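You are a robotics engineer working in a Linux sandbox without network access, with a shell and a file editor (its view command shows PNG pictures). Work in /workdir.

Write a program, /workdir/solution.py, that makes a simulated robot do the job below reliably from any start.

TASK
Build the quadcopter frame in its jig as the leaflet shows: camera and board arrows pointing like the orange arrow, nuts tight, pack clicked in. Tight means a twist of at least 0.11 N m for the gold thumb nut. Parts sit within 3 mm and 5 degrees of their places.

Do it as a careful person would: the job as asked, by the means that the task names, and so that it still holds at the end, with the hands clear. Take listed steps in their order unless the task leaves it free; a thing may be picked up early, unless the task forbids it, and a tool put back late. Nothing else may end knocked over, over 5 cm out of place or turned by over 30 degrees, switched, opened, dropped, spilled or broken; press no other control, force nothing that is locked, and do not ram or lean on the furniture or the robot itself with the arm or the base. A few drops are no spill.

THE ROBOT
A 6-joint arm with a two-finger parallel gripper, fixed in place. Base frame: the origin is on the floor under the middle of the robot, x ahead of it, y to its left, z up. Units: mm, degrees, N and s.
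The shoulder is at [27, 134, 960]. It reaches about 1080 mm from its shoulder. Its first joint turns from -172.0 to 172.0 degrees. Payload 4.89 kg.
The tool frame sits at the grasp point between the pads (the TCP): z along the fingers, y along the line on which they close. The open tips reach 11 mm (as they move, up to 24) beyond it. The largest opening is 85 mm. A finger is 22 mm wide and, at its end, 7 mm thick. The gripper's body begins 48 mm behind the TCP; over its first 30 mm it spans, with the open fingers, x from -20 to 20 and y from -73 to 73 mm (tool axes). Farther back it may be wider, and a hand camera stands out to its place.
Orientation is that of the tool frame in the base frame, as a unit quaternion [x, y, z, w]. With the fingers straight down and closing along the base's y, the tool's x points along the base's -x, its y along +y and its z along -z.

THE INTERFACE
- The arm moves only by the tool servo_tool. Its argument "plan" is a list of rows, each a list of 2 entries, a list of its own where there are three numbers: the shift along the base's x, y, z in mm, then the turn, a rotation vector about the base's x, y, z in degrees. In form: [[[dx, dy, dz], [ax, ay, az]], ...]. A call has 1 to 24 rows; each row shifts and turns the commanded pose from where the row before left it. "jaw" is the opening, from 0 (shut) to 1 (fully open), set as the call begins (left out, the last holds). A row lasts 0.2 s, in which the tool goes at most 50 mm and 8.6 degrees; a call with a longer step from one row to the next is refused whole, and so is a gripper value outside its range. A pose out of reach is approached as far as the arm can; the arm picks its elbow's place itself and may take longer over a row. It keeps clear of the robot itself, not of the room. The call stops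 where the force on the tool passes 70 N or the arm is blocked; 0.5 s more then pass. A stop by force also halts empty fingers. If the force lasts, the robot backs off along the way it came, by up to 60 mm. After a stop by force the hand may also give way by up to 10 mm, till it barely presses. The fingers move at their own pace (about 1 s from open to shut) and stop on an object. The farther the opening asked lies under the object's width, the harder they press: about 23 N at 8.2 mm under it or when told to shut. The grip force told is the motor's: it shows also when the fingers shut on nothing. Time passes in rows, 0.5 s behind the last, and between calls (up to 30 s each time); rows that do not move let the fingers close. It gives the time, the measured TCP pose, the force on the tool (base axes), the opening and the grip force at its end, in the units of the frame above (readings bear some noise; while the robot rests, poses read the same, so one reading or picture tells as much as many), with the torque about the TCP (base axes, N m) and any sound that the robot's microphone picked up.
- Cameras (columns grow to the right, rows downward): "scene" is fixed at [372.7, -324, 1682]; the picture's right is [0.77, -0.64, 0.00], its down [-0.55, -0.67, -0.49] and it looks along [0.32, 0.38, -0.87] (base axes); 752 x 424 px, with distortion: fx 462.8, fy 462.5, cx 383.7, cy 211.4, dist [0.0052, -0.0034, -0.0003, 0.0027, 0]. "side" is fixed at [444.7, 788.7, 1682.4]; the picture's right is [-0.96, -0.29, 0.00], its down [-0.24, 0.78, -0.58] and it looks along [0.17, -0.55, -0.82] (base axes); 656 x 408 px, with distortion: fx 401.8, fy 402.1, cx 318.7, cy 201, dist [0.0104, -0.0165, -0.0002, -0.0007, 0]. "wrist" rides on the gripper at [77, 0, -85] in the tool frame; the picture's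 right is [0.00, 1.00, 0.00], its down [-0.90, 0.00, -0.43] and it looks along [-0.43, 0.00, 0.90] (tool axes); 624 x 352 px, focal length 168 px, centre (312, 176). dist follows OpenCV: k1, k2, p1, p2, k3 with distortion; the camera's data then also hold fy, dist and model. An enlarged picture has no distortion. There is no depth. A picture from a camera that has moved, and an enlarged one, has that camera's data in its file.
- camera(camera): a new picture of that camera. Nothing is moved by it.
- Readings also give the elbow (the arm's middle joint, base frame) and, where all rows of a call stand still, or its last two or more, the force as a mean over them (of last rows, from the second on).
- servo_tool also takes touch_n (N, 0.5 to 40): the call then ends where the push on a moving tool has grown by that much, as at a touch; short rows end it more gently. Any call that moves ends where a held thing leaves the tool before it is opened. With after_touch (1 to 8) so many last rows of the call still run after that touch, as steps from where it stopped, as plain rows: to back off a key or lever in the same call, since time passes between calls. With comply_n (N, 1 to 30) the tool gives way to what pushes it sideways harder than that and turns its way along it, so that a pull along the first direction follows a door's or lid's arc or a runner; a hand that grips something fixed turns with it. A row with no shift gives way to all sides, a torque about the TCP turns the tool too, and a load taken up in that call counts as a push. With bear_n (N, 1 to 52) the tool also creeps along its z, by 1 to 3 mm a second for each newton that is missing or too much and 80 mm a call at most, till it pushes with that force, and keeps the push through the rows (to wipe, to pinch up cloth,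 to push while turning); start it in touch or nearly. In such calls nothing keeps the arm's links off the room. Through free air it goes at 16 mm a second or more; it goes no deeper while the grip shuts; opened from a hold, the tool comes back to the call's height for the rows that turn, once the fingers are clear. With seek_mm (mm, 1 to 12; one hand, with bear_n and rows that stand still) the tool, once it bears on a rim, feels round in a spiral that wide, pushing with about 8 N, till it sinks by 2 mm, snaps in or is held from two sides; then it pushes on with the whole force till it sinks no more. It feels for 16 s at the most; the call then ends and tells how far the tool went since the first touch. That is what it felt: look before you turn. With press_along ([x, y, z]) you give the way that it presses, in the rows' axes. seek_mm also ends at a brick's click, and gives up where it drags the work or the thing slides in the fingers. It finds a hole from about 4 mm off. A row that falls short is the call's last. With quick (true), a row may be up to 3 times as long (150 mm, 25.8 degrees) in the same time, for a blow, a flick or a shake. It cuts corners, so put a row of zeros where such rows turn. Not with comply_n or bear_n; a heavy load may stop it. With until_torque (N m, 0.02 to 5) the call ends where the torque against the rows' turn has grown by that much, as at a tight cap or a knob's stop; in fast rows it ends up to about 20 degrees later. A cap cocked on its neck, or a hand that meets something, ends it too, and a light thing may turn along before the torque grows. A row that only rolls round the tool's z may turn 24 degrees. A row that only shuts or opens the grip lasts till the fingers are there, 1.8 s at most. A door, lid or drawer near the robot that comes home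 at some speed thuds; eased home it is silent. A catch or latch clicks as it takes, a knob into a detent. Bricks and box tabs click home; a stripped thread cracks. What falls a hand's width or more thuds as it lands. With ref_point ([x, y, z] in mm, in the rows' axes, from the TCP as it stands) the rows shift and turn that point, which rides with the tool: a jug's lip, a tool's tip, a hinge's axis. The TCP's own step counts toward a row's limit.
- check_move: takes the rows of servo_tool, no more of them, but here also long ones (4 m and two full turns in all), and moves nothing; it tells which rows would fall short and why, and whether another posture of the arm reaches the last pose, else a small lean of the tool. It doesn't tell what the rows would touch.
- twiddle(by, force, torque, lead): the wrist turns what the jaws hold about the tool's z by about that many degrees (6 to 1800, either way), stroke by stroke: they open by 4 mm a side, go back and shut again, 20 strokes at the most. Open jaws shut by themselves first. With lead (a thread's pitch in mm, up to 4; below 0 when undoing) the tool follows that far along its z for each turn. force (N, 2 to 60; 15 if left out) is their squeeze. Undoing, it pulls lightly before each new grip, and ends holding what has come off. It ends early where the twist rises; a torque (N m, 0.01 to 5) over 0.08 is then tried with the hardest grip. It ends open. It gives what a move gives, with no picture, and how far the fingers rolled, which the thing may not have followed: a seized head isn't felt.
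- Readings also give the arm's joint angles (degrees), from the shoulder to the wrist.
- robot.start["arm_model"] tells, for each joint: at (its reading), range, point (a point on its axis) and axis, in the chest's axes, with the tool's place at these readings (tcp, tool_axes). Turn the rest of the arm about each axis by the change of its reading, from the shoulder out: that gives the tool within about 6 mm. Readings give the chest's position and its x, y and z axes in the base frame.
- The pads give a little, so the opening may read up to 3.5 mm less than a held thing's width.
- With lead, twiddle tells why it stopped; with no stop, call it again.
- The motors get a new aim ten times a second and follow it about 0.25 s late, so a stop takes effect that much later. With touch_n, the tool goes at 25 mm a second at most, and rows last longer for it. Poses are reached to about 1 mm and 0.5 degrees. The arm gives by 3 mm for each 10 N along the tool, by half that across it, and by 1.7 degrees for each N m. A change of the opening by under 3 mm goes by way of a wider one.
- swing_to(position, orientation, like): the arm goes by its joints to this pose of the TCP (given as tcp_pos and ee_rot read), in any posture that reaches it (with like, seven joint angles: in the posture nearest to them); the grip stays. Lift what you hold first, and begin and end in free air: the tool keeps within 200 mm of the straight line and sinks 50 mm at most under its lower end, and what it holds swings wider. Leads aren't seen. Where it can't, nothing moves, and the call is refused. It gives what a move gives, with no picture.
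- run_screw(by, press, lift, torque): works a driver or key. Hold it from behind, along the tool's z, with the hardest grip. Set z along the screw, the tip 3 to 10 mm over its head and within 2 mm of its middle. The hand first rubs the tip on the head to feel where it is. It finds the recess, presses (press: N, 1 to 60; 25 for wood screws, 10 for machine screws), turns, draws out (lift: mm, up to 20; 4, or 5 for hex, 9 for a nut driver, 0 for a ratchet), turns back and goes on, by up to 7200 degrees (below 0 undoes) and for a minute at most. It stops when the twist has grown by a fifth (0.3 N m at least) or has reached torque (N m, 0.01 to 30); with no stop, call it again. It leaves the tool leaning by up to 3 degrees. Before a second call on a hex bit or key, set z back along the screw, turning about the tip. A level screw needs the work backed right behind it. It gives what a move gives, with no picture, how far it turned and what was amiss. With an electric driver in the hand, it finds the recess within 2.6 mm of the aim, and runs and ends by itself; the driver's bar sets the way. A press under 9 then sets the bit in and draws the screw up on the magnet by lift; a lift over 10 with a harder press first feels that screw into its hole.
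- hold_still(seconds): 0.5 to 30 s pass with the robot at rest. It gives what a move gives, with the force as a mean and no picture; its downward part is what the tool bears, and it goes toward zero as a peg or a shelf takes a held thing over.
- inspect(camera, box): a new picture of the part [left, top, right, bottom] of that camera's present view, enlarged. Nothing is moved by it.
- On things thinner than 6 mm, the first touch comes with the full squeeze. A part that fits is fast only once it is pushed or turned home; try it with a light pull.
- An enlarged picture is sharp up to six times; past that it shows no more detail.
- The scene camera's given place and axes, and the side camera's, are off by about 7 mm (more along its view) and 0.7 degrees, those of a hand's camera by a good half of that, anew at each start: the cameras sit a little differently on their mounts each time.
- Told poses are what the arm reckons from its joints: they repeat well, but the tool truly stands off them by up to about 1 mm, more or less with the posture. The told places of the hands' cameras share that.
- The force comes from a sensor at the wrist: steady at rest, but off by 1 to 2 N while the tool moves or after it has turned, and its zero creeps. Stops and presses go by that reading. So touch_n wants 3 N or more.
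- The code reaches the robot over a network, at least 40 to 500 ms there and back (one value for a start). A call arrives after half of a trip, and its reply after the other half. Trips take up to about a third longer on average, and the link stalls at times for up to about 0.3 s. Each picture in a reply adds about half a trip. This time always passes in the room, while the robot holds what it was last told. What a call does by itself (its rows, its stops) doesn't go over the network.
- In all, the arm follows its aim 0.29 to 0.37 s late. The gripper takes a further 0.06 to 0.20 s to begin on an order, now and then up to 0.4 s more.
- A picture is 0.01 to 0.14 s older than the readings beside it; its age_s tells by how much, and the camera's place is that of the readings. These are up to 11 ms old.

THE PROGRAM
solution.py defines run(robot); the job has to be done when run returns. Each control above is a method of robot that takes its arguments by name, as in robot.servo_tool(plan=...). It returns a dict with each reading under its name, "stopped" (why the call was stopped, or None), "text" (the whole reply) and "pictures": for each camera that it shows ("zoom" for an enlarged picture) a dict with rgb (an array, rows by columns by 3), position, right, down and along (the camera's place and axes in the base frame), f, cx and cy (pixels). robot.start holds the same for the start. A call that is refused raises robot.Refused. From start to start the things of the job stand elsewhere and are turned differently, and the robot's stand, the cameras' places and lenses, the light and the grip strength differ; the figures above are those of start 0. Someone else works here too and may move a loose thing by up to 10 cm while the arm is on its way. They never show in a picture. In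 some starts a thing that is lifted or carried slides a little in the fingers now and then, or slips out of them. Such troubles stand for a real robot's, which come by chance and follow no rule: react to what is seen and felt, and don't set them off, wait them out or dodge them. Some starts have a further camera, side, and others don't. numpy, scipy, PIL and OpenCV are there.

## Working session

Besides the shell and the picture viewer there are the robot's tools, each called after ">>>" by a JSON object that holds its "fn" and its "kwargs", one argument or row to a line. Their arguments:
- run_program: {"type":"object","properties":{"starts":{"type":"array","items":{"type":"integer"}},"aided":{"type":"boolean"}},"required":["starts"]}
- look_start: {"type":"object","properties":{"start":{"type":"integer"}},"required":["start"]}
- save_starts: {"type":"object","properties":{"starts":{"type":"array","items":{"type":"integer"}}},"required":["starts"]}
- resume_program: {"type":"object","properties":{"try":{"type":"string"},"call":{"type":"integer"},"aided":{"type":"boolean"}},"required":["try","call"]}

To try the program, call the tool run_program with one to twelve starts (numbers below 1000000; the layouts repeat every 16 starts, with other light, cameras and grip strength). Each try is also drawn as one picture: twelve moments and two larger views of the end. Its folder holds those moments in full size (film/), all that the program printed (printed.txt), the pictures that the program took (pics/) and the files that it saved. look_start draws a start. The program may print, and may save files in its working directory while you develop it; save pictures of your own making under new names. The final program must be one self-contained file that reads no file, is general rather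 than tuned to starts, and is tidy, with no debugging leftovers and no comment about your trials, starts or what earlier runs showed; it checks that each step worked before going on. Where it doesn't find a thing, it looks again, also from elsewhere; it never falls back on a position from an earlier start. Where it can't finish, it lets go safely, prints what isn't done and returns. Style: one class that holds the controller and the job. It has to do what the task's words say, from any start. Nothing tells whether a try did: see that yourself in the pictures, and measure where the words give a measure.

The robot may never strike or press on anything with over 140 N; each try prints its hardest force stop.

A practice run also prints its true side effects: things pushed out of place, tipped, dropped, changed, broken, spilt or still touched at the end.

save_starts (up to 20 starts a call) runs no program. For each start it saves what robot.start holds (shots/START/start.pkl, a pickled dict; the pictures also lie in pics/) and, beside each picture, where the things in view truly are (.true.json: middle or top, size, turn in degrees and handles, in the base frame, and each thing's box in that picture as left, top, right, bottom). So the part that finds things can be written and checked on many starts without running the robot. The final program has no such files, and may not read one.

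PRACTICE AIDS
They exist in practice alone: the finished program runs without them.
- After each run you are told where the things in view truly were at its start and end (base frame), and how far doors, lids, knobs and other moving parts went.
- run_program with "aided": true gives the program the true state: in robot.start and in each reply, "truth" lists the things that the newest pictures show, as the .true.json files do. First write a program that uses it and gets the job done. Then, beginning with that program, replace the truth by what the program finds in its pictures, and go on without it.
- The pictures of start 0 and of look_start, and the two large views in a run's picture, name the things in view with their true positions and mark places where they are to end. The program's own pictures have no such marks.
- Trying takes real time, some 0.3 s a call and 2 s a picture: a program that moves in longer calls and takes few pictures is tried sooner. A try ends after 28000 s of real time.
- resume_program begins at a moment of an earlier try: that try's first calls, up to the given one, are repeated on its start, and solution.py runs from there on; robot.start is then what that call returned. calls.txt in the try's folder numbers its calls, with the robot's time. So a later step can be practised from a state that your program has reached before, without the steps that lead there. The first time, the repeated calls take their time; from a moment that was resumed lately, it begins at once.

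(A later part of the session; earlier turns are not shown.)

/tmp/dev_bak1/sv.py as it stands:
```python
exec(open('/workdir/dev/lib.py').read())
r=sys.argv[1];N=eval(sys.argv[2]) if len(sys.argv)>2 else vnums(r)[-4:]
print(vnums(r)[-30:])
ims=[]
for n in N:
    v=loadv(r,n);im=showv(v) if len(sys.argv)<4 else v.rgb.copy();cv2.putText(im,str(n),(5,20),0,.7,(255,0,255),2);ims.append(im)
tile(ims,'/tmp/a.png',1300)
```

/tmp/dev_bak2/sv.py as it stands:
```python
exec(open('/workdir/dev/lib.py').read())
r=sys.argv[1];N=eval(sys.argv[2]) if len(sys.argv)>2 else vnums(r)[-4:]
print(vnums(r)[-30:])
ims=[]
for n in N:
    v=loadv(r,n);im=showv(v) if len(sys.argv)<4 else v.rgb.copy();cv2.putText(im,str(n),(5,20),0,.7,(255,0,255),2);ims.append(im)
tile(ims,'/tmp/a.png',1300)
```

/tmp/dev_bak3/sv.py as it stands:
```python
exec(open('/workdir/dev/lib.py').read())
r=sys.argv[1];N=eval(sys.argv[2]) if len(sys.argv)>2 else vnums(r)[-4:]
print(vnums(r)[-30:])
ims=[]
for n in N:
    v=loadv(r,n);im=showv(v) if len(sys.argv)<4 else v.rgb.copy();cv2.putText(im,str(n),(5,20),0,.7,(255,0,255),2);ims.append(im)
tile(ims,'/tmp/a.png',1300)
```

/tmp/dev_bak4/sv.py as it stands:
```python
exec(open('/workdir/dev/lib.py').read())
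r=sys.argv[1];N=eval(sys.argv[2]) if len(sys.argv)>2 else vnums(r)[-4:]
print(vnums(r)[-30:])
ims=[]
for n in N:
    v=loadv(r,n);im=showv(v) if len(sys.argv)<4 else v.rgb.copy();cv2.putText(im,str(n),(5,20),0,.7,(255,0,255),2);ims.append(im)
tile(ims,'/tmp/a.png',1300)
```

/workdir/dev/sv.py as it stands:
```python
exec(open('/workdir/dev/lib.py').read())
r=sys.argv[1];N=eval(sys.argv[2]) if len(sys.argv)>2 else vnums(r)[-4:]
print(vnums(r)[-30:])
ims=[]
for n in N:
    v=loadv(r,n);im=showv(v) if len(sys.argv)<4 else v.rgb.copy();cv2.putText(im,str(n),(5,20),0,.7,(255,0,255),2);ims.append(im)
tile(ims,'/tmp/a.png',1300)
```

>>> {"fn": "run_program", "kwargs": {
  "starts": [239,255,243,251,229,231]
}}

```text
start 239: the program ran to its end; ended at 1568 s after 618 calls; force stops 0; side effects: none; picture: runs/025_start239/film.png
truly, at the start (base frame, mm): studded bottom plate middle [643.0, 123.0, 781.0], turned -89.0 degrees; motor arm middle [933.0, 436.0, 768.0], turned -35.0 degrees; motor arm middle [728.0, 381.0, 759.0], turned -90.0 degrees; motor arm middle [841.0, 251.0, 770.0], turned 122.0 degrees; motor arm middle [737.0, 176.0, 764.0], turned 92.0 degrees; red clamp plate middle [915.0, -152.0, 759.0], turned -90.0 degrees; blue speed controller middle [915.0, -245.0, 759.0], turned 0.0 degrees; green flight controller middle [915.0, -328.0, 759.0], turned 90.0 degrees; purple video board middle [835.0, -328.0, 759.0], turned -90.0 degrees; orange camera mount middle [798.0, 144.0, 761.0], turned 180.0 degrees; blue aerial mount middle [787.0, -187.0, 755.0], turned -123.0 degrees; clip plate middle [706.0, -50.0, 763.0], turned -179.0 degrees; gold thumb nut middle [941.0, 94.0, 751.0], turned 44.0 degrees; gold thumb nut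 middle [971.0, -228.0, 747.0], turned 90.0 degrees; gold thumb nut middle [1019.0, -314.0, 745.0], turned 93.0 degrees; gold thumb nut middle [741.0, -378.0, 751.0], turned 0.0 degrees
truly, at the end (base frame, mm): studded bottom plate middle [845.0, 50.0, 779.0], turned -90.0 degrees; motor arm middle [893.0, 98.0, 778.0], turned 45.0 degrees; motor arm middle [797.0, 98.0, 778.0], turned 135.0 degrees; motor arm middle [797.0, 2.0, 778.0], turned -135.0 degrees; motor arm middle [893.0, 2.0, 778.0], turned -44.0 degrees; red clamp plate middle [845.0, 50.0, 765.0], turned -90.0 degrees; blue speed controller middle [845.0, 50.0, 771.0], turned -90.0 degrees; green flight controller middle [845.0, 50.0, 779.0], turned -90.0 degrees; purple video board middle [845.0, 50.0, 787.0], turned -90.0 degrees; orange camera mount middle [845.0, -27.0, 775.0], turned -90.0 degrees; blue aerial mount middle [845.0, 148.0, 784.0], turned -89.0 degrees; clip plate middle [845.0, 50.0, 799.0], turned 90.0 degrees; gold thumb nut middle [866.0, -20.0, 800.0], turned -32.0 degrees; gold thumb nut middle [824.0, -20.0, 804.0], turned -165.0 degrees; gold thumb nut middle [866.0, 120.0, 804.0], turned -23.0 degrees; gold thumb nut middle [824.0, 120.0, 804.0], turned 114.0 degrees
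The frame is built.
done 17 calls 618 time 1568.0 cpu 77.913377399

start 255: the program ran to its end; ended at 1347 s after 624 calls; force stops 0; side effects: none; picture: runs/025_start255/film.png
truly, at the start (base frame, mm): studded bottom plate middle [643.0, 123.0, 781.0], turned -89.0 degrees; motor arm middle [933.0, 436.0, 768.0], turned -35.0 degrees; motor arm middle [728.0, 381.0, 759.0], turned -90.0 degrees; motor arm middle [841.0, 251.0, 770.0], turned 122.0 degrees; motor arm middle [737.0, 176.0, 764.0], turned 92.0 degrees; red clamp plate middle [915.0, -152.0, 759.0], turned -90.0 degrees; blue speed controller middle [915.0, -245.0, 759.0], turned 0.0 degrees; green flight controller middle [915.0, -328.0, 759.0], turned 90.0 degrees; purple video board middle [835.0, -328.0, 759.0], turned -90.0 degrees; orange camera mount middle [798.0, 144.0, 761.0], turned 180.0 degrees; blue aerial mount middle [787.0, -187.0, 755.0], turned -123.0 degrees; clip plate middle [706.0, -50.0, 763.0], turned -179.0 degrees; gold thumb nut middle [941.0, 94.0, 751.0], turned 44.0 degrees; gold thumb nut middle [971.0, -228.0, 747.0], turned 90.0 degrees; gold thumb nut middle [1019.0, -314.0, 745.0], turned 93.0 degrees; gold thumb nut middle [741.0, -378.0, 751.0], turned 0.0 degrees
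truly, at the end (base frame, mm): studded bottom plate middle [845.0, 49.0, 779.0], turned -90.0 degrees; motor arm middle [797.0, 98.0, 778.0], turned 135.0 degrees; motor arm middle [893.0, 97.0, 778.0], turned 45.0 degrees; motor arm middle [797.0, 2.0, 778.0], turned -135.0 degrees; motor arm middle [893.0, 2.0, 778.0], turned -45.0 degrees; red clamp plate middle [845.0, 49.0, 765.0], turned -90.0 degrees; blue speed controller middle [845.0, 49.0, 771.0], turned -90.0 degrees; green flight controller middle [845.0, 49.0, 779.0], turned -90.0 degrees; purple video board middle [845.0, 49.0, 787.0], turned -90.0 degrees; orange camera mount middle [846.0, -27.0, 775.0], turned -90.0 degrees; blue aerial mount middle [845.0, 148.0, 784.0], turned -90.0 degrees; clip plate middle [846.0, 50.0, 799.0], turned 90.0 degrees; gold thumb nut middle [824.0, 119.0, 804.0], turned 8.0 degrees; gold thumb nut middle [824.0, -21.0, 804.0], turned -83.0 degrees; gold thumb nut middle [866.0, 120.0, 804.0], turned -21.0 degrees; gold thumb nut middle [866.0, -20.0, 800.0], turned -50.0 degrees
The frame is built.
done 17 calls 624 time 1346.7 cpu 91.309625944

start 243: the program ran to its end; ended at 1439 s after 588 calls; force stops 0; side effects: none; picture: runs/025_start243/film.png
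truly, at the start (base frame, mm): studded bottom plate middle [592.0, 218.0, 781.0], turned -105.0 degrees; motor arm middle [870.0, 588.0, 759.0], turned -157.0 degrees; motor arm middle [755.0, 250.0, 751.0], turned -176.0 degrees; motor arm middle [774.0, 518.0, 765.0], turned -2.0 degrees; motor arm middle [786.0, 101.0, 769.0], turned -118.0 degrees; red clamp plate middle [865.0, -102.0, 759.0], turned -90.0 degrees; blue speed controller middle [865.0, -195.0, 759.0], turned 0.0 degrees; green flight controller middle [865.0, -278.0, 759.0], turned 90.0 degrees; purple video board middle [785.0, -278.0, 759.0], turned -90.0 degrees; orange camera mount middle [903.0, 85.0, 756.0], turned -162.0 degrees; blue aerial mount middle [1044.0, -310.0, 749.0], turned -124.0 degrees; clip plate middle [633.0, -24.0, 760.0], turned 90.0 degrees; gold thumb nut middle [764.0, 200.0, 751.0], turned -82.0 degrees; gold thumb nut middle [965.0, -231.0, 745.0], turned -131.0 degrees; gold thumb nut middle [819.0, 6.0, 751.0], turned -109.0 degrees; gold thumb nut middle [729.0, -384.0, 745.0], turned 94.0 degrees
truly, at the end (base frame, mm): studded bottom plate middle [795.0, 100.0, 779.0], turned -90.0 degrees; motor arm middle [748.0, 52.0, 778.0], turned -135.0 degrees; motor arm middle [747.0, 148.0, 778.0], turned 135.0 degrees; motor arm middle [843.0, 52.0, 778.0], turned -45.0 degrees; motor arm middle [843.0, 147.0, 778.0], turned 45.0 degrees; red clamp plate middle [795.0, 100.0, 765.0], turned -90.0 degrees; blue speed controller middle [795.0, 99.0, 771.0], turned -90.0 degrees; green flight controller middle [795.0, 99.0, 779.0], turned -90.0 degrees; purple video board middle [795.0, 99.0, 787.0], turned -90.0 degrees; orange camera mount middle [795.0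, 23.0, 775.0], turned -90.0 degrees; blue aerial mount middle [795.0, 198.0, 784.0], turned -90.0 degrees; clip plate middle [795.0, 100.0, 799.0], turned 90.0 degrees; gold thumb nut middle [816.0, 30.0, 800.0], turned -66.0 degrees; gold thumb nut middle [774.0, 30.0, 804.0], turned -85.0 degrees; gold thumb nut middle [774.0, 170.0, 804.0], turned -3.0 degrees; gold thumb nut middle [816.0, 170.0, 804.0], turned 121.0 degrees
The frame is built.
done 17 calls 588 time 1439.3 cpu 86.979126616

start 251: the program ran to its end; ended at 1167 s after 482 calls; force stops 0; side effects: none; picture: runs/025_start251/film.png
truly, at the start (base frame, mm): studded bottom plate middle [657.0, 177.0, 769.0], turned -4.0 degrees; motor arm middle [909.0, 406.0, 766.0], turned 106.0 degrees; motor arm middle [814.0, 377.0, 774.0], turned -45.0 degrees; motor arm middle [759.0, 253.0, 770.0], turned -176.0 degrees; motor arm middle [919.0, 199.0, 765.0], turned 124.0 degrees; red clamp plate middle [915.0, -206.0, 759.0], turned -90.0 degrees; blue speed controller middle [915.0, -299.0, 759.0], turned 0.0 degrees; green flight controller middle [915.0, -382.0, 759.0], turned 90.0 degrees; purple video board middle [835.0, -382.0, 759.0], turned -90.0 degrees; orange camera mount middle [855.0, -270.0, 762.0], turned 174.0 degrees; blue aerial mount middle [840.0, -467.0, 750.0], turned 137.0 degrees; clip plate middle [790.0, 23.0, 765.0], turned -55.0 degrees; gold thumb nut middle [749.0, -367.0, 751.0], turned -33.0 degrees; gold thumb nut middle [993.0, 34.0, 745.0], turned 49.0 degrees; gold thumb nut middle [792.0, -133.0, 745.0], turned 78.0 degrees; gold thumb nut middle [656.0, -261.0, 745.0], turned -112.0 degrees
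truly, at the end (base frame, mm): studded bottom plate middle [845.0, 0.0, 779.0], turned -90.0 degrees; motor arm middle [797.0, -48.0, 778.0], turned -135.0 degrees; motor arm middle [893.0, -48.0, 778.0], turned -45.0 degrees; motor arm middle [797.0, 48.0, 778.0], turned 134.0 degrees; motor arm middle [893.0, 48.0, 778.0], turned 45.0 degrees; red clamp plate middle [845.0, -1.0, 765.0], turned -90.0 degrees; blue speed controller middle [845.0, 0.0, 771.0], turned -89.0 degrees; green flight controller middle [845.0, 0.0, 779.0], turned -89.0 degrees; purple video board middle [845.0, 0.0, 787.0], turned -89.0 degrees; orange camera mount middle [846.0, -77.0, 775.0], turned -90.0 degrees; blue aerial mount middle [845.0, 98.0, 784.0], turned -89.0 degrees; clip plate middle [845.0, 0.0, 799.0], turned -90.0 degrees; gold thumb nut middle [824.0, 70.0, 804.0], turned 6.0 degrees; gold thumb nut middle [824.0, -70.0, 804.0], turned 117.0 degrees; gold thumb nut middle [866.0, 70.0, 804.0], turned 102.0 degrees; gold thumb nut middle [866.0, -70.0, 800.0], turned -127.0 degrees
The frame is built.
done 17 calls 482 time 1167.0 cpu 46.918701587

start 229: the program ran to its end; ended at 1194 s after 550 calls; force stops 0; side effects: none; picture: runs/025_start229/film.png
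truly, at the start (base frame, mm): studded bottom plate middle [617.0, 265.0, 778.0], turned -35.0 degrees; motor arm middle [869.0, 599.0, 766.0], turned 155.0 degrees; motor arm middle [695.0, 566.0, 765.0], turned 41.0 degrees; motor arm middle [867.0, 432.0, 775.0], turned 174.0 degrees; motor arm middle [645.0, 450.0, 763.0], turned 35.0 degrees; red clamp plate middle [865.0, -52.0, 759.0], turned -90.0 degrees; blue speed controller middle [865.0, -145.0, 759.0], turned 0.0 degrees; green flight controller middle [865.0, -228.0, 759.0], turned 90.0 degrees; purple video board middle [785.0, -228.0, 759.0], turned -90.0 degrees; orange camera mount middle [804.0, 263.0, 756.0], turned -87.0 degrees; blue aerial mount middle [600.0, -163.0, 749.0], turned 44.0 degrees; clip plate middle [687.0, 107.0, 763.0], turned 9.0 degrees; gold thumb nut middle [721.0, -237.0, 751.0], turned -91.0 degrees; gold thumb nut middle [695.0, 234.0, 751.0], turned -24.0 degrees; gold thumb nut middle [707.0, 12.0, 745.0], turned 38.0 degrees; gold thumb nut middle [761.0, -52.0, 751.0], turned 41.0 degrees
truly, at the end (base frame, mm): studded bottom plate middle [795.0, 150.0, 779.0], turned 90.0 degrees; motor arm middle [747.0, 198.0, 778.0], turned 135.0 degrees; motor arm middle [843.0, 102.0, 778.0], turned -45.0 degrees; motor arm middle [748.0, 101.0, 778.0], turned -134.0 degrees; motor arm middle [843.0, 197.0, 778.0], turned 44.0 degrees; red clamp plate middle [795.0, 149.0, 765.0], turned -90.0 degrees; blue speed controller middle [795.0, 149.0, 771.0], turned -90.0 degrees; green flight controller middle [795.0, 149.0, 779.0], turned -90.0 degrees; purple video board middle [795.0, 149.0, 787.0], turned -90.0 degrees; orange camera mount middle [795.0, 73.0, 775.0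], turned -90.0 degrees; blue aerial mount middle [795.0, 247.0, 784.0], turned -90.0 degrees; clip plate middle [795.0, 150.0, 799.0], turned -90.0 degrees; gold thumb nut middle [774.0, 220.0, 804.0], turned -61.0 degrees; gold thumb nut middle [816.0, 80.0, 800.0], turned -123.0 degrees; gold thumb nut middle [774.0, 80.0, 804.0], turned 62.0 degrees; gold thumb nut middle [816.0, 220.0, 804.0], turned 71.0 degrees
The frame is built.
done 17 calls 550 time 1194.4 cpu 67.017180541

start 231: the program ran to its end; ended at 1345 s after 581 calls; force stops 0; side effects: none; picture: runs/025_start231/film.png
truly, at the start (base frame, mm): studded bottom plate middle [602.0, 186.0, 778.0], turned -166.0 degrees; motor arm middle [749.0, 440.0, 765.0], turned -91.0 degrees; motor arm middle [598.0, 466.0, 762.0], turned -64.0 degrees; motor arm middle [878.0, 218.0, 751.0], turned -82.0 degrees; motor arm middle [812.0, 74.0, 765.0], turned 73.0 degrees; red clamp plate middle [815.0, -102.0, 759.0], turned -90.0 degrees; blue speed controller middle [815.0, -195.0, 759.0], turned 0.0 degrees; green flight controller middle [815.0, -278.0, 759.0], turned 90.0 degrees; purple video board middle [735.0, -278.0, 759.0], turned -90.0 degrees; orange camera mount middle [710.0, -405.0, 756.0], turned -109.0 degrees; blue aerial mount middle [664.0, 47.0, 762.0], turned 79.0 degrees; clip plate middle [547.0, -215.0, 747.0], turned 67.0 degrees; gold thumb nut middle [796.0, -43.0, 748.0], turned 162.0 degrees; gold thumb nut middle [868.0, -26.0, 745.0], turned 107.0 degrees; gold thumb nut middle [679.0, 135.0, 751.0], turned -111.0 degrees; gold thumb nut middle [870.0, 60.0, 745.0], turned -151.0 degrees
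truly, at the end (base frame, mm): studded bottom plate middle [745.0, 100.0, 779.0], turned 90.0 degrees; motor arm middle [793.0, 148.0, 778.0], turned 45.0 degrees; motor arm middle [697.0, 53.0, 778.0], turned -136.0 degrees; motor arm middle [698.0, 148.0, 778.0], turned 134.0 degrees; motor arm middle [793.0, 52.0, 778.0], turned -45.0 degrees; red clamp plate middle [745.0, 100.0, 765.0], turned -90.0 degrees; blue speed controller middle [745.0, 100.0, 771.0], turned -90.0 degrees; green flight controller middle [745.0, 100.0, 779.0], turned -90.0 degrees; purple video board middle [745.0, 100.0, 787.0], turned -90.0 degrees; orange camera mount middle [746.0, 23.0, 775.0], turned -90.0 degrees; blue aerial mount middle [746.0, 198.0, 784.0], turned -90.0 degrees; clip plate middle [745.0, 100.0, 799.0], turned 90.0 degrees; gold thumb nut middle [724.0, 30.0, 804.0], turned 96.0 degrees; gold thumb nut middle [766.0, 170.0, 804.0], turned 83.0 degrees; gold thumb nut middle [766.0, 30.0, 800.0], turned -109.0 degrees; gold thumb nut middle [724.0, 170.0, 804.0], turned -160.0 degrees
The frame is built.
done 17 calls 581 time 1345.3 cpu 80.02830211
```

```bash
cd /workdir/dev; python sm.py 025; cd ../runs; for r in 025_*; do echo $r; grep twiddle $r/log.txt | sed -e "s/{'by.*'torque'://" -e "s/, 'lead.*7}//" -e 's/mean force[^/]*\///' -e 's/the twist at the wrist//' -e 's/ \+/ /g' | cut -c1-260 | tail -n +2; done
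```

```text
== 025_start229
park(cli) park(bot) park(cam) park(nut) i2.3 i4.5 STOP@174 SOUGHT-0.9 bottom| i-0.7 arm| i-0.2 arm| park(arm) i-0.2 arm| park(arm) i-0.2 arm| i0.1 clamp| i0.0 blue| i0.2 green| i0.2 purple| i0.3 aerial| i-0.2 camera| EXFAIL(cli)@424 i-0.2 clip| i2.9 nut| i4.0 nut| i4.6 nut| i3.7 nut| [snap]@545 i0.6 pack|
== 025_start231
park(nut) park(aer) park(arm) i0.1 bottom| EXFAIL(arm)@183 i1.3 arm| PICKFAIL(arm)@225 park(arm) i1.1 arm| park(arm) park(arm) i0.1 arm| park(arm) i0.5 arm| i0.4 clamp| i0.4 blue| i0.6 green| i0.8 purple| i0.2 aerial| i-0.7 camera| i0.0 clip| i4.2 nut| i4.3 nut| i4.5 nut| i4.0 nut| [snap]@576 i0.4 pack|
== 025_start239
EXFAIL(arm)@63 EXFAIL(arm)@71 park(nut) park(cli) park(cam) park(arm) i4.8 i3.9 STOP@188 SOUGHT-0.0 bottom| i0.6 arm| park(arm) i0.1 arm| PICKFAIL(arm)@270 i0.2 arm| park(arm) i0.3 arm| i0.3 clamp| i-0.0 blue| i0.2 green| i0.5 purple| i-0.5 aerial| i0.2 camera| PICKFAIL(cli)@451 i-0.0 clip| i4.4 nut| i2.5 nut| park(nut) i4.0 nut| park(nut) park(nut) i3.8 nut| [snap]@613 i0.1 pack|
== 025_start243
NOPARK(nut)@75 park(nut) SLIP@85 PICKFAIL(nut)@87 park(nut) park(nut) park(arm) NOPARK(nut)@121 park(nut) NOPARK(nut)@125 park(nut) NOPARK(nut)@129 park(nut) NOPARK(nut)@133 park(nut) NOPARK(nut)@137 park(nut) NOPARK(nut)@141 park(nut) park(nut) park(cam) i3.7 i3.3 STOP@191 SOUGHT-0.7 bottom| i0.4 arm| i0.6 arm| park(arm) i-0.1 arm| park(arm) i-0.5 arm| i0.4 clamp| i0.0 blue| i0.4 green| i0.6 purple| park(aer) i0.3 aerial| i0.5 camera| i1.1 clip| i2.8 nut| i4.6 nut| i3.7 nut| park(nut) i3.7 nut| [snap]@583 i-0.2 pack|
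== 025_start251
park(cli) i0.4 bottom| i1.1 arm| i0.6 arm| i0.7 arm| park(arm) i0.1 arm| i0.2 clamp| SLIP@229 INSFAIL@229 ASIDE@230 i0.0 blue| i0.5 green| i-0.1 purple| i0.0 aerial| i-0.2 camera| i-0.3 clip| i4.0 nut| i4.1 nut| i3.5 nut| park(nut) i3.8 nut| park(pac) [snap]@477 i-0.2 pack|
== 025_start255
EXFAIL(arm)@71 EXFAIL(arm)@83 EXFAIL(arm)@87 EXFAIL(arm)@91 park(nut) park(cli) park(cam) EXFAIL(arm)@153 park(arm) i4.1 i-0.4 bottom| i1.7 arm| park(arm) i-0.2 arm| park(arm) i0.8 arm| park(arm) i0.5 arm| i0.1 clamp| i-0.1 blue| i1.1 green| i0.4 purple| i14.5 STOP@433 SOUGHT-0.6 aerial| i-0.3 camera| i-0.0 clip| i3.9 nut| i3.0 nut| park(nut) i4.3 nut| park(nut) park(nut) i3.7 nut| [snap]@619 i-0.0 pack|
025_start229
 468 933.9 * twiddle 0.11 z820.10 F [-3.9 3. -0.3] M [-0.48 -0.59 0.02] w 24.90 | fingers rolled: 890.0 / strokes: 6
 469 968.3 * twiddle 0.11 z819.90 F [ 0. 0.6 -1.5] M [-0.06 0.01 0. ] w 25.20 | fingers rolled: 242.0 / strokes: 4 / stopped: rose to the torque asked for
 470 980.1 * twiddle 0.11 z819.90 F [-0.4 0. -0.3] M [ 0.02 -0.07 0. ] w 23.20 | fingers rolled: 1.0 / strokes: 2 / stopped: rose to the torque asked for
 471 992.7 * twiddle 0.14 z819.90 F [ 0. -0.1 -0.6] M [0.01 0. 0.01] w 23.20 | fingers rolled: 1.0 / strokes: 2 / stopped: rose to the torque asked for
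 472 1004.6 * twiddle 0.18 z819.90 F [-0.9 0.8 -0.9] M [-0.12 -0.13 0.01] w 23.20 | fingers rolled: 1.0 / strokes: 2 / stopped: rose to the torque asked for
 473 1014.3 * twiddle 0.22 z819.70 F [-3.8 3.2 -0.7] M [-0.5 -0.54 0.03] w 24.10 | fingers rolled: 150.0 / strokes: 2
 474 1037.8 * twiddle 0.27 z819.30 F [-3.7 2.7 0. ] M [-0.43 -0.53 0.02] w 24.90 | fingers rolled: 150.0 / strokes: 3
 475 1053.8 * twiddle 0.33 z819.10 F [-4.1 3.2 0.1] M [-0.51 -0.6 0.02] w 24.90 | fingers rolled: 150.0 / strokes: 2
 476 1077.3 * twiddle 0.4 z819.00 F [-4.7 2.3 0.1] M [-0.38 -0.66 0.01] w 24.90 | fingers rolled: 150.0 / strokes: 3
025_start231
 500 1087.1 * twiddle 0.11 z820.90 F [-3.1 3.4 0.1] M [-0.43 -0.31 -0.01] w 24.30 | fingers rolled: 900.0 / strokes: 6
 501 1122.9 * twiddle 0.11 z821.00 F [ 0.9 -0.8 0.2] M [ 0.12 0.11 -0.02] w 24.00 | fingers rolled: 241.0 / strokes: 4 / stopped: rose to the torque asked for
 502 1135.6 * twiddle 0.11 z821.10 F [ 0.2 -0.5 0.4] M [0.08 0. 0. ] w 22.80 | fingers rolled: 0.0 / strokes: 2 / stopped: rose to the torque asked for
 503 1148.3 * twiddle 0.14 z821.10 F [ 1. -0.6 0.1] M [ 0.09 0.12 -0.01] w 22.80 | fingers rolled: 0.0 / strokes: 2 / stopped: rose to the torque asked for
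 504 1160.9 * twiddle 0.18 z821.10 F [0.7 0. 0.2] M [-0.01 0.08 -0.02] w 22.80 | fingers rolled: 0.0 / strokes: 2 / stopped: rose to the torque asked for
 505 1173.5 * twiddle 0.22 z821.20 F [0. 0.7 0. ] M [-0.09 0. -0.01] w 22.80 | fingers rolled: 0.0 / strokes: 2 / stopped: rose to the torque asked for
 506 1186.4 * twiddle 0.27 z821.20 F [-0.8 0.8 0.1] M [-0.11 -0.1 0. ] w 22.80 | fingers rolled: 5.0 / strokes: 2 / stopped: rose to the torque asked for
 507 1199.0 * twiddle 0.33 z821.30 F [-1.1 1. -0.1] M [-0.12 -0.11 0. ] w 23.10 | fingers rolled: 0.0 / strokes: 2 / stopped: rose to the torque asked for
 508 1217.5 * twiddle 0.4 z821.00 F [-1.6 1.7 0.1] M [-0.2 -0.16 0. ] w 23.70 | fingers rolled: 150.0 / strokes: 3
025_start239
 487 1179.5 * twiddle 0.11 z820.80 F [-0.9 12.8 1.5] M [-1.75 -0.15 0.13] w 24.10 | fingers rolled: 900.0 / strokes: 6
 488 1214.4 * twiddle 0.11 z820.60 F [ 0.3 -0.2 0.1] M [ 0.02 0.04 -0.03] w 22.80 | fingers rolled: 200.0 / strokes: 4 / stopped: rose to the torque asked for
 489 1227.3 * twiddle 0.11 z820.60 F [0.2 0.1 0.2] M [-0.01 0.03 -0.05] w 22.80 | fingers rolled: 0.0 / strokes: 2 / stopped: rose to the torque asked for
 490 1240.3 * twiddle 0.14 z820.60 F [-0.1 0.9 1.1] M [-0.13 -0.03 -0.02] w 22.80 | fingers rolled: 0.0 / strokes: 2 / stopped: rose to the torque asked for
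 491 1253.1 * twiddle 0.18 z820.60 F [0.3 1.9 0.7] M [-0.26 0.04 0. ] w 22.80 | fingers rolled: 0.0 / strokes: 2 / stopped: rose to the torque asked for
 492 1265.9 * twiddle 0.22 z820.60 F [0.2 2.8 0.9] M [-0.39 0.03 0. ] w 22.80 | fingers rolled: 0.0 / strokes: 2 / stopped: rose to the torque asked for
 493 1279.1 * twiddle 0.27 z820.60 F [0.1 4.3 1. ] M [-0.6 0.01 0. ] w 22.80 | fingers rolled: 5.0 / strokes: 2 / stopped: rose to the torque asked for
 494 1292.0 * twiddle 0.33 z820.50 F [-0.1 5.3 0.9] M [-0.71 0. 0.04] w 23.10 | fingers rolled: 0.0 / strokes: 2 / stopped: rose to the torque asked for
 495 1310.2 * twiddle 0.4 z820.30 F [-0.4 7.9 1.6] M [-1.07 -0.08 0.1 ] w 23.50 | fingers rolled: 150.0 / strokes: 3
025_start243
 490 1143.8 * twiddle 0.11 z820.10 F [-3.6 2.8 -1.7] M [-0.35 -0.56 0.03] w 23.20 | fingers rolled: 900.0 / strokes: 6
 491 1176.6 * twiddle 0.11 z820.50 F [-0.9 0.3 0.8] M [-0.07 -0.13 0. ] w 23.20 | fingers rolled: 204.0 / strokes: 4 / stopped: rose to the torque asked for
 492 1188.6 * twiddle 0.11 z820.60 F [-1. 0. 1.] M [-0.01 -0.13 0. ] w 23.20 | fingers rolled: 1.0 / strokes: 2 / stopped: rose to the torque asked for
 493 1200.7 * twiddle 0.14 z820.70 F [-1.3 0.2 0.5] M [-0.03 -0.18 -0.01] w 23.20 | fingers rolled: 1.0 / strokes: 2 / stopped: rose to the torque asked for
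 494 1213.0 * twiddle 0.18 z820.80 F [-1.1 0.8 0. ] M [-0.13 -0.15 0.01] w 23.20 | fingers rolled: 1.0 / strokes: 2 / stopped: rose to the torque asked for
 495 1225.2 * twiddle 0.22 z820.90 F [-1.5 1. -0.7] M [-0.16 -0.23 0.01] w 23.20 | fingers rolled: 1.0 / strokes: 2 / stopped: rose to the torque asked for
 496 1237.4 * twiddle 0.27 z820.80 F [-2.4 0.6 -0.9] M [-0.1 -0.36 0.02] w 23.20 | fingers rolled: 1.0 / strokes: 2 / stopped: rose to the torque asked for
 497 1254.9 * twiddle 0.33 z820.80 F [-2.8 2.3 0.1] M [-0.32 -0.43 0.01] w 23.60 | fingers rolled: 150.0 / strokes: 3
 498 1271.7 * twiddle 0.4 z820.50 F [-3.1 2.1 -1. ] M [-0.28 -0.48 0.04] w 24.80 | fingers rolled: 150.0 / strokes: 2
025_start251
 370 818.3 * twiddle 0.11 z822.70 F [ 1.4 1.6 -1.4] M [-0.2 0.4 0.13] w 22.80 | fingers rolled: 900.0 / strokes: 6
 371 852.7 * twiddle 0.11 z822.60 F [0.3 0.4 0.4] M [-0.06 0.07 0. ] w 22.80 | fingers rolled: 200.0 / strokes: 4 / stopped: rose to the torque asked for
 372 865.5 * twiddle 0.11 z822.70 F [ 0.1 0.3 -0.4] M [-0.04 0.03 0.02] w 22.80 | fingers rolled: 0.0 / strokes: 2 / stopped: rose to the torque asked for
 373 878.0 * twiddle 0.14 z822.70 F [0.2 0.4 0. ] M [-0.06 0.07 0.02] w 22.80 | fingers rolled: 0.0 / strokes: 2 / stopped: rose to the torque asked for
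 374 891.3 * twiddle 0.18 z822.80 F [0.1 0.3 0. ] M [-0.04 0.08 0.03] w 23.20 | fingers rolled: 0.0 / strokes: 2 / stopped: rose to the torque asked for
 375 904.0 * twiddle 0.22 z822.90 F [ 0.1 0.6 -0.3] M [-0.07 0.07 0.04] w 23.20 | fingers rolled: 1.0 / strokes: 2 / stopped: rose to the torque asked for
 376 916.9 * twiddle 0.27 z822.90 F [ 0.4 0.8 -0.6] M [-0.1 0.15 0.05] w 23.20 | fingers rolled: 0.0 / strokes: 2 / stopped: rose to the torque asked for
 377 935.9 * twiddle 0.33 z822.50 F [ 0.5 0.9 -0.8] M [-0.1 0.22 0.09] w 23.60 | fingers rolled: 150.0 / strokes: 3
 378 953.8 * twiddle 0.4 z821.90 F [ 1. 1. -0.9] M [-0.12 0.31 0.1 ] w 24.80 | fingers rolled: 150.0 / strokes: 2
025_start255
 493 1001.7 * twiddle 0.11 z821.40 F [-1.5 -0.8 -0.8] M [ 0.21 -0.33 -0.08] w 22.70 | fingers rolled: 900.0 / strokes: 6
 494 1036.3 * twiddle 0.11 z820.50 F [0.5 0. 0.3] M [-0.04 0.09 -0.02] w 22.70 | fingers rolled: 241.0 / strokes: 4 / stopped: rose to the torque asked for
 495 1048.4 * twiddle 0.11 z820.60 F [0.4 0. 0.3] M [-0.04 0.06 -0.03] w 22.70 | fingers rolled: 1.0 / strokes: 2 / stopped: rose to the torque asked for
 496 1060.2 * twiddle 0.14 z820.70 F [0.3 0.1 0.3] M [-0.03 0.06 -0.05] w 22.70 | fingers rolled: 1.0 / strokes: 2 / stopped: rose to the torque asked for
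 497 1072.4 * twiddle 0.18 z820.70 F [-0.1 -0.2 -0.1] M [ 0.03 0. -0.02] w 23.00 | fingers rolled: 1.0 / strokes: 2 / stopped: rose to the torque asked for
 498 1084.7 * twiddle 0.22 z820.80 F [-0.2 -0.2 -0.3] M [ 0.04 -0.05 -0.05] w 22.70 | fingers rolled: 1.0 / strokes: 2 / stopped: rose to the torque asked for
 499 1096.9 * twiddle 0.27 z820.80 F [-0.2 0. -0.6] M [ 0. -0.04 -0.04] w 23.00 | fingers rolled: 1.0 / strokes: 2 / stopped: rose to the torque asked for
 500 1114.0 * twiddle 0.33 z820.60 F [-0.7 -0.6 -0.6] M [ 0.14 -0.14 -0.05] w 23.80 | fingers rolled: 150.0 / strokes: 3
 501 1132.1 * twiddle 0.4 z820.60 F [-1. -1.1 -0.7] M [ 0.2 -0.22 -0.06] w 24.80 | fingers rolled: 150.0 / strokes: 3
```

```bash
cd /workdir/dev; awk '$1>=71 && $1<=155' ../runs/025_start243/log.txt | grep -v "best_fit\|vote" | cut -c1-250 | sed 's/ \+/ /g'| head -50; python sv.py 025_start243 "[73,75,84,89,91,121,141,145]" | cut -c1-10; for a in "231 225" "239 270" "239 451"; do set -- $a; echo == $a; awk -v n=$2 '$1>=n-6 && $1<=n' ../runs/025_start$1/log.txt | grep -v best_fit | sed 's/ \+/ /g' | cut -c1-250; done
```

```text
 71 144.6 examine <arm [871.4 586.4 758.6] yaw -159 tilt 11> [[745.08 527.03 819.22] [134.6 77.7 28.1]] -> True <arm [870.3 588.1 759.1] yaw -157 tilt 0>
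 71 144.6 CHECKPOINT 71 done 0 cpu 29
 75 153.8 examine <nut [819.2 5.5 750.7] yaw 129 tilt 0> [[823.61 0.08 775.14] [ -77.8 -162.3 -0. ]] -> True <nut [819.1 5.8 751.3] yaw 61 tilt 0>
 75 153.8 plan_parking <nut [819.1 5.8 751.3] yaw 61 tilt 0> 60 -> None
 75 153.8 plan_parking <nut [819.1 5.8 751.3] yaw 61 tilt 0> -> None
 75 153.8 park <nut [819.1 5.8 751.3] yaw 61 tilt 0> -> None
 79 163.2 examine <nut [819.1 5.8 751.3] yaw 61 tilt 0> [[819.23 5.54 812.72] [ -77.8 -162.3 -0. ]] -> True <nut [819.1 5.8 751.7] yaw 67 tilt 0>
 79 163.2 plan_parking <nut [819.1 5.8 751.7] yaw 67 tilt 0> -> <plan w16 at[-9. -9. 27.] pitch30 d-1.4 gap7 c3.5>
 85 180.6 * servo_tool {'touch_n': 12} z781.20 F [0.2 0.7 0.2] M [-0.07 0.02 0.04] w 2.00 | stopped in row 4: the held thing left the tool; the commanded pose is now the measured one
 86 182.1 * servo_tool {'touch_n': 4} z779.10 F [ 0.1 -0.8 0.6] M [ 0.08 0. -0.01] w 2.00 | stopped in row 4: TOUCH
 87 184.1 pick <nut [819.1 5.8 751.7] yaw 67 tilt 0> <plan w16 at[-9. -9. 27.] pitch30 d-1.4 gap7 c3.5> -> False
 87 184.1 park <nut [819.1 5.8 751.7] yaw 67 tilt 0> -> None
 92 195.3 examine <nut [763.8 200. 751. ] yaw -103 tilt 4> [[762.35 200.19 775.4 ] [ 64.9 164.3 1.4]] -> True <nut [763.5 200. 750.8] yaw -35 tilt 0>
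 92 195.3 plan_parking <nut [763.5 200. 750.8] yaw -35 tilt 0> -> <plan w16 at[ 0. 0. 30.] pitch0 d4.3 gap7 c0.0>
 98 207.5 see_held -> <..> [[-1.76 -0.18 25.14] [ 68.8 166.1 -0. ]]
 98 207.5 pick <nut [763.5 200. 750.8] yaw -35 tilt 0> <plan w16 at[ 0. 0. 30.] pitch0 d4.3 gap7 c0.0> -> True
 102 218.6 set_down [[649.23 340.1 739.59] [-0. 0.1 59.9]] -> None
 102 218.6 park <nut [763.5 200. 750.8] yaw -35 tilt 0> -> None
 106 226.4 examine <arm [786. 100.9 768.3] yaw -119 tilt 23> [[766.37 61.96 789.63] [ 64.8 166.8 4.8]] -> True <arm [785.9 100.8 768.3] yaw -118 tilt 23>
 106 226.4 plan_parking <arm [785.9 100.8 768.3] yaw -118 tilt 23> -> <plan w28.6 at[110. 3. 38.] pitch7.5 d6.0 gap7 c1.2>
 113 245.3 see_held -> <..> [[ 3.93 -110.15 33.06] [-123. -124. 7.9]]
 113 245.3 pick <arm [785.9 100.8 768.3] yaw -118 tilt 23> <plan w28.6 at[110. 3. 38.] pitch7.5 d6.0 gap7 c1.2> -> True
 117 255.5 set_down [[659.26 478.84 740.11] [ -0.1 -0. -120.1]] -> None
 117 255.5 park <arm [785.9 100.8 768.3] yaw -118 tilt 23> -> None
 121 263.9 examine <nut [819.3 4.6 748.1] yaw 67 tilt 0> [[609.22 380.69 808.75] [-172. 45.4 11.1]] -> True <nut [822.2 9.9 751.1] yaw -144 tilt 0>
 121 263.9 plan_parking <nut [822.2 9.9 751.1] yaw -144 tilt 0> 60 -> None
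 121 263.9 plan_parking <nut [822.2 9.9 751.1] yaw -144 tilt 0> -> None
 121 263.9 park <nut [822.2 9.9 751.1] yaw -144 tilt 0> -> None
 125 273.2 examine <nut [822.2 9.9 751.1] yaw -144 tilt 0> [[819.25 4.74 810.22] [-173.9 46.6 -0. ]] -> True <nut [822.2 9.8 751.1] yaw -126 tilt 0>
 125 273.2 plan_parking <nut [822.2 9.8 751.1] yaw -126 tilt 0> 60 -> None
 125 273.2 plan_parking <nut [822.2 9.8 751.1] yaw -126 tilt 0> -> None
 125 273.2 park <nut [822.2 9.8 751.1] yaw -126 tilt 0> -> None
 129 282.4 examine <nut [822.2 9.8 751.1] yaw -126 tilt 0> [[822.1 10. 813.19] [-173.9 46.6 -0. ]] -> True <nut [822. 10. 750.8] yaw -78 tilt 0>
 129 282.4 plan_parking <nut [822. 10. 750.8] yaw -78 tilt 0> 60 -> None
 129 282.4 plan_parking <nut [822. 10. 750.8] yaw -78 tilt 0> -> None
 129 282.4 park <nut [822. 10. 750.8] yaw -78 tilt 0> -> None
 133 292.1 examine <nut [822. 10. 750.8] yaw -78 tilt 0> [[822.16 9.85 813.16] [-173.9 46.6 -0. ]] -> True <nut [822.4 9.8 751.2] yaw -33 tilt 0>
 133 292.1 plan_parking <nut [822.4 9.8 751.2] yaw -33 tilt 0> 60 -> None
 133 292.1 plan_parking <nut [822.4 9.8 751.2] yaw -33 tilt 0> -> None
 133 292.1 park <nut [822.4 9.8 751.2] yaw -33 tilt 0> -> None
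 137 301.3 examine <nut [822.4 9.8 751.2] yaw -33 tilt 0> [[822.09 10.03 812.76] [173.8 -46.7 -0. ]] -> True <nut [822.2 9.9 751.3] yaw -17 tilt 0>
 137 301.3 plan_parking <nut [822.2 9.9 751.3] yaw -17 tilt 0> 60 -> None
 137 301.3 plan_parking <nut [822.2 9.9 751.3] yaw -17 tilt 0> -> None
 137 301.3 park <nut [822.2 9.9 751.3] yaw -17 tilt 0> -> None
 141 310.0 examine <nut [822.2 9.9 751.3] yaw -17 tilt 0> [[822.36 9.77 813.23] [173.9 -46.6 -0. ]] -> True <nut [822.1 9.8 750.7] yaw -98 tilt 0>
 141 310.0 plan_parking <nut [822.1 9.8 750.7] yaw -98 tilt 0> 60 -> None
 141 310.0 plan_parking <nut [822.1 9.8 750.7] yaw -98 tilt 0> -> None
 141 310.0 park <nut [822.1 9.8 750.7] yaw -98 tilt 0> -> None
 145 319.5 examine <nut [822.1 9.8 750.7] yaw -98 tilt 0> [[822.27 9.9 813.32] [173.9 -46.6 -0. ]] -> True <nut [822.2 9.8 751.1] yaw -69 tilt 0>
 145 319.5 plan_parking <nut [822.2 9.8 751.1] yaw -69 tilt 0> -> <plan w16 at[ 7. 0. 30.] pitch0.0 d1.4 gap7 c1.6>
[479, 485,
== 231 225
 221 428.8 examine <arm [749.6 439.7 765.8] yaw -91 tilt 0> [[750.29 468.66 772.71] [122.4 119.3 -12.4]] -> True <arm [749.6 439.9 765.8] yaw -92 tilt 1>
 224 435.7 * servo_tool {'touch_n': 7} z781.40 F [-0.6 0.4 0.8] M [-0.05 0.02 -0.01] w 29.10 | stopped in row 8: TOUCH
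 225 437.2 pick <arm [749.6 439.9 765.8] yaw -92 tilt 1> <plan w15.6 at[39. 0. 26.] pitch12 d0.3 gap7 c3.8> -> False
 225 437.2 loose_ones arm -> (<arm [879.2 218.2 752.4] yaw -83 tilt 94>,<arm [599.3 466.5 762.6] yaw -64 tilt 18>,<arm [749.6 439.9 765.8] yaw -92 tilt 1>)
== 239 270
 264 583.0 examine <arm [726.5 381.7 758.9] yaw -90 tilt 0> [[726.26 339.55 778.16] [180. -0.3 0.5]] -> True <arm [726.9 381.7 759.6] yaw -90 tilt 0>
 266 593.9 * servo_tool {} z813.10 F [-1. 15.9 1.7] M [-2.17 -0.15 0.2 ] w 20.70 | mean force: [-0.84, 16.19, 1.96]
 267 595.2 * servo_tool {} z813.30 F [-0.8 16.4 1.9] M [-2.25 -0.11 0.19] w 20.70 | mean force: [-0.88, 16.42, 2.09]
 270 603.1 pick <arm [726.9 381.7 759.6] yaw -90 tilt 0> <plan w15.6 at[37. 0. 27.] pitch0 d0.4 gap2.5 c3.6> -> False
 270 603.1 loose_ones arm -> (<arm [726.9 381.7 762.4] yaw -90 tilt 0>,<arm [839.7 251.4 770.4] yaw 122 tilt 7>)
== 239 451
 446 967.3 examine <clip [ 722.9 -462.2 746.5] yaw -180 tilt 0> [[ 722.85 -462.19 763.06] [127.1 127.3 0.1]] -> True <clip [ 722.1 -462.3 746.4] yaw -180 tilt 0>
 451 977.7 pick <clip [ 722.1 -462.3 746.4] yaw -180 tilt 0> <plan w78.8 at[ 0. 0. 24.] pitch0 d6.0 gap7 c1.1> -> False
 451 977.7 loose_ones clip -> (<clip [ 722.1 -462.3 750. ] yaw -180 tilt 0>)Traceback (most recent call last):
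  File "/workdir/dev/sv.py", line 6, in <module>
    v=loadv(r,n);im=showv(v) if len(sys.argv)<4 else v.rgb.copy();cv2.putText(im,str(n),(5,20),0,.7,(255,0,255),2);ims.append(im)
  File "<string>", line 88, in loadv
FileNotFoundError: [Errno 2] No such file or directory: '/workdir/runs/025_start243/v0084.pkl'
```

```bash
cd /workdir/dev; python sv.py 025_start243 "[73,75,119,121]" | cut -c1-10; sed -n '/^def all_shapes/,$p' s2_shape.py | cut -c1-200 | head -70; sed -n '/^def shape/,/^def /p' s2_shape.py
```

```text
[479, 485,
def all_shapes():
    return {"jig": jig(), "leaflet": leaflet(),
            "arm tray": tray(130, 98, [(x, y, dx, dy, 10) for x in (-96, -32, 32, 96)
                                       for y, dx, dy in ((40, 12, 9), (-30, 11, 4))]),
            "plate tray": tray(201, 39, [(x, 0, 5, 20, 12) for x in (-150.5, -55.5, 55.5, 150.5)]),
            "board tray": tray(140, 112, [(x, y, 1.5, 1.5, 9) for x in (-110, 15) for y in (4, -38)]
                               + [(-13, -15, 2, 6, 20)]),
            "bottom": bottom_plate(), "arm": motor_arm(), "clamp": clamp_plate(),
            "blue": board("navy", ((-15.5, -8.5), (-6, 6))),
            "green": board("green", ((-16, -6), (-5, 5)), ((-2, 2), (10, 14))),
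            "purple": board("purple", ((-15.5, -6.5), (-8, 8)), ((-2.5, 6.5), (-14, -10))),
            "camera": camera_mount(), "aerial": aerial_mount(), "clip": clip_plate(), "nut": thumb_nut(), "pack": pack()}

def shape(pieces, *ways, period=360, slack=(9, 9, 9, 12, 12, 12), sinks=()):
    """A thing's model. It looks the same after a turn by period degrees; sinks are the rims of its countersinks."""
    rows = np.vstack([p[0] for p in pieces])
    skin = np.vstack([p[2] for p in pieces])
    middle = (skin.min(0) + skin.max(0)) / 2
    form = SimpleNamespace(edges=rows[rows[:, 13] > 0], solids=np.array([s for p in pieces for s in p[1]]), skin=skin,
                           middle=middle, reach=np.linalg.norm(skin - middle, axis=1).max(), rests=rests(skin),
                           ways=list(ways) or [way()], period=period, slack=slack, underside=None)
    form.toppled = way(form.ways[-1].tint, form.ways[-1].spots, [turn_of(swing(up, Z)) for up in form.rests], (0, 6))
    if sinks:
        rims = np.vstack([mark(rim, 0, -Z)[0] for rim in sinks])
        form.underside = SimpleNamespace(edges=rims, solids=form.solids, middle=middle)
    return form


def lattice(*axes):
```

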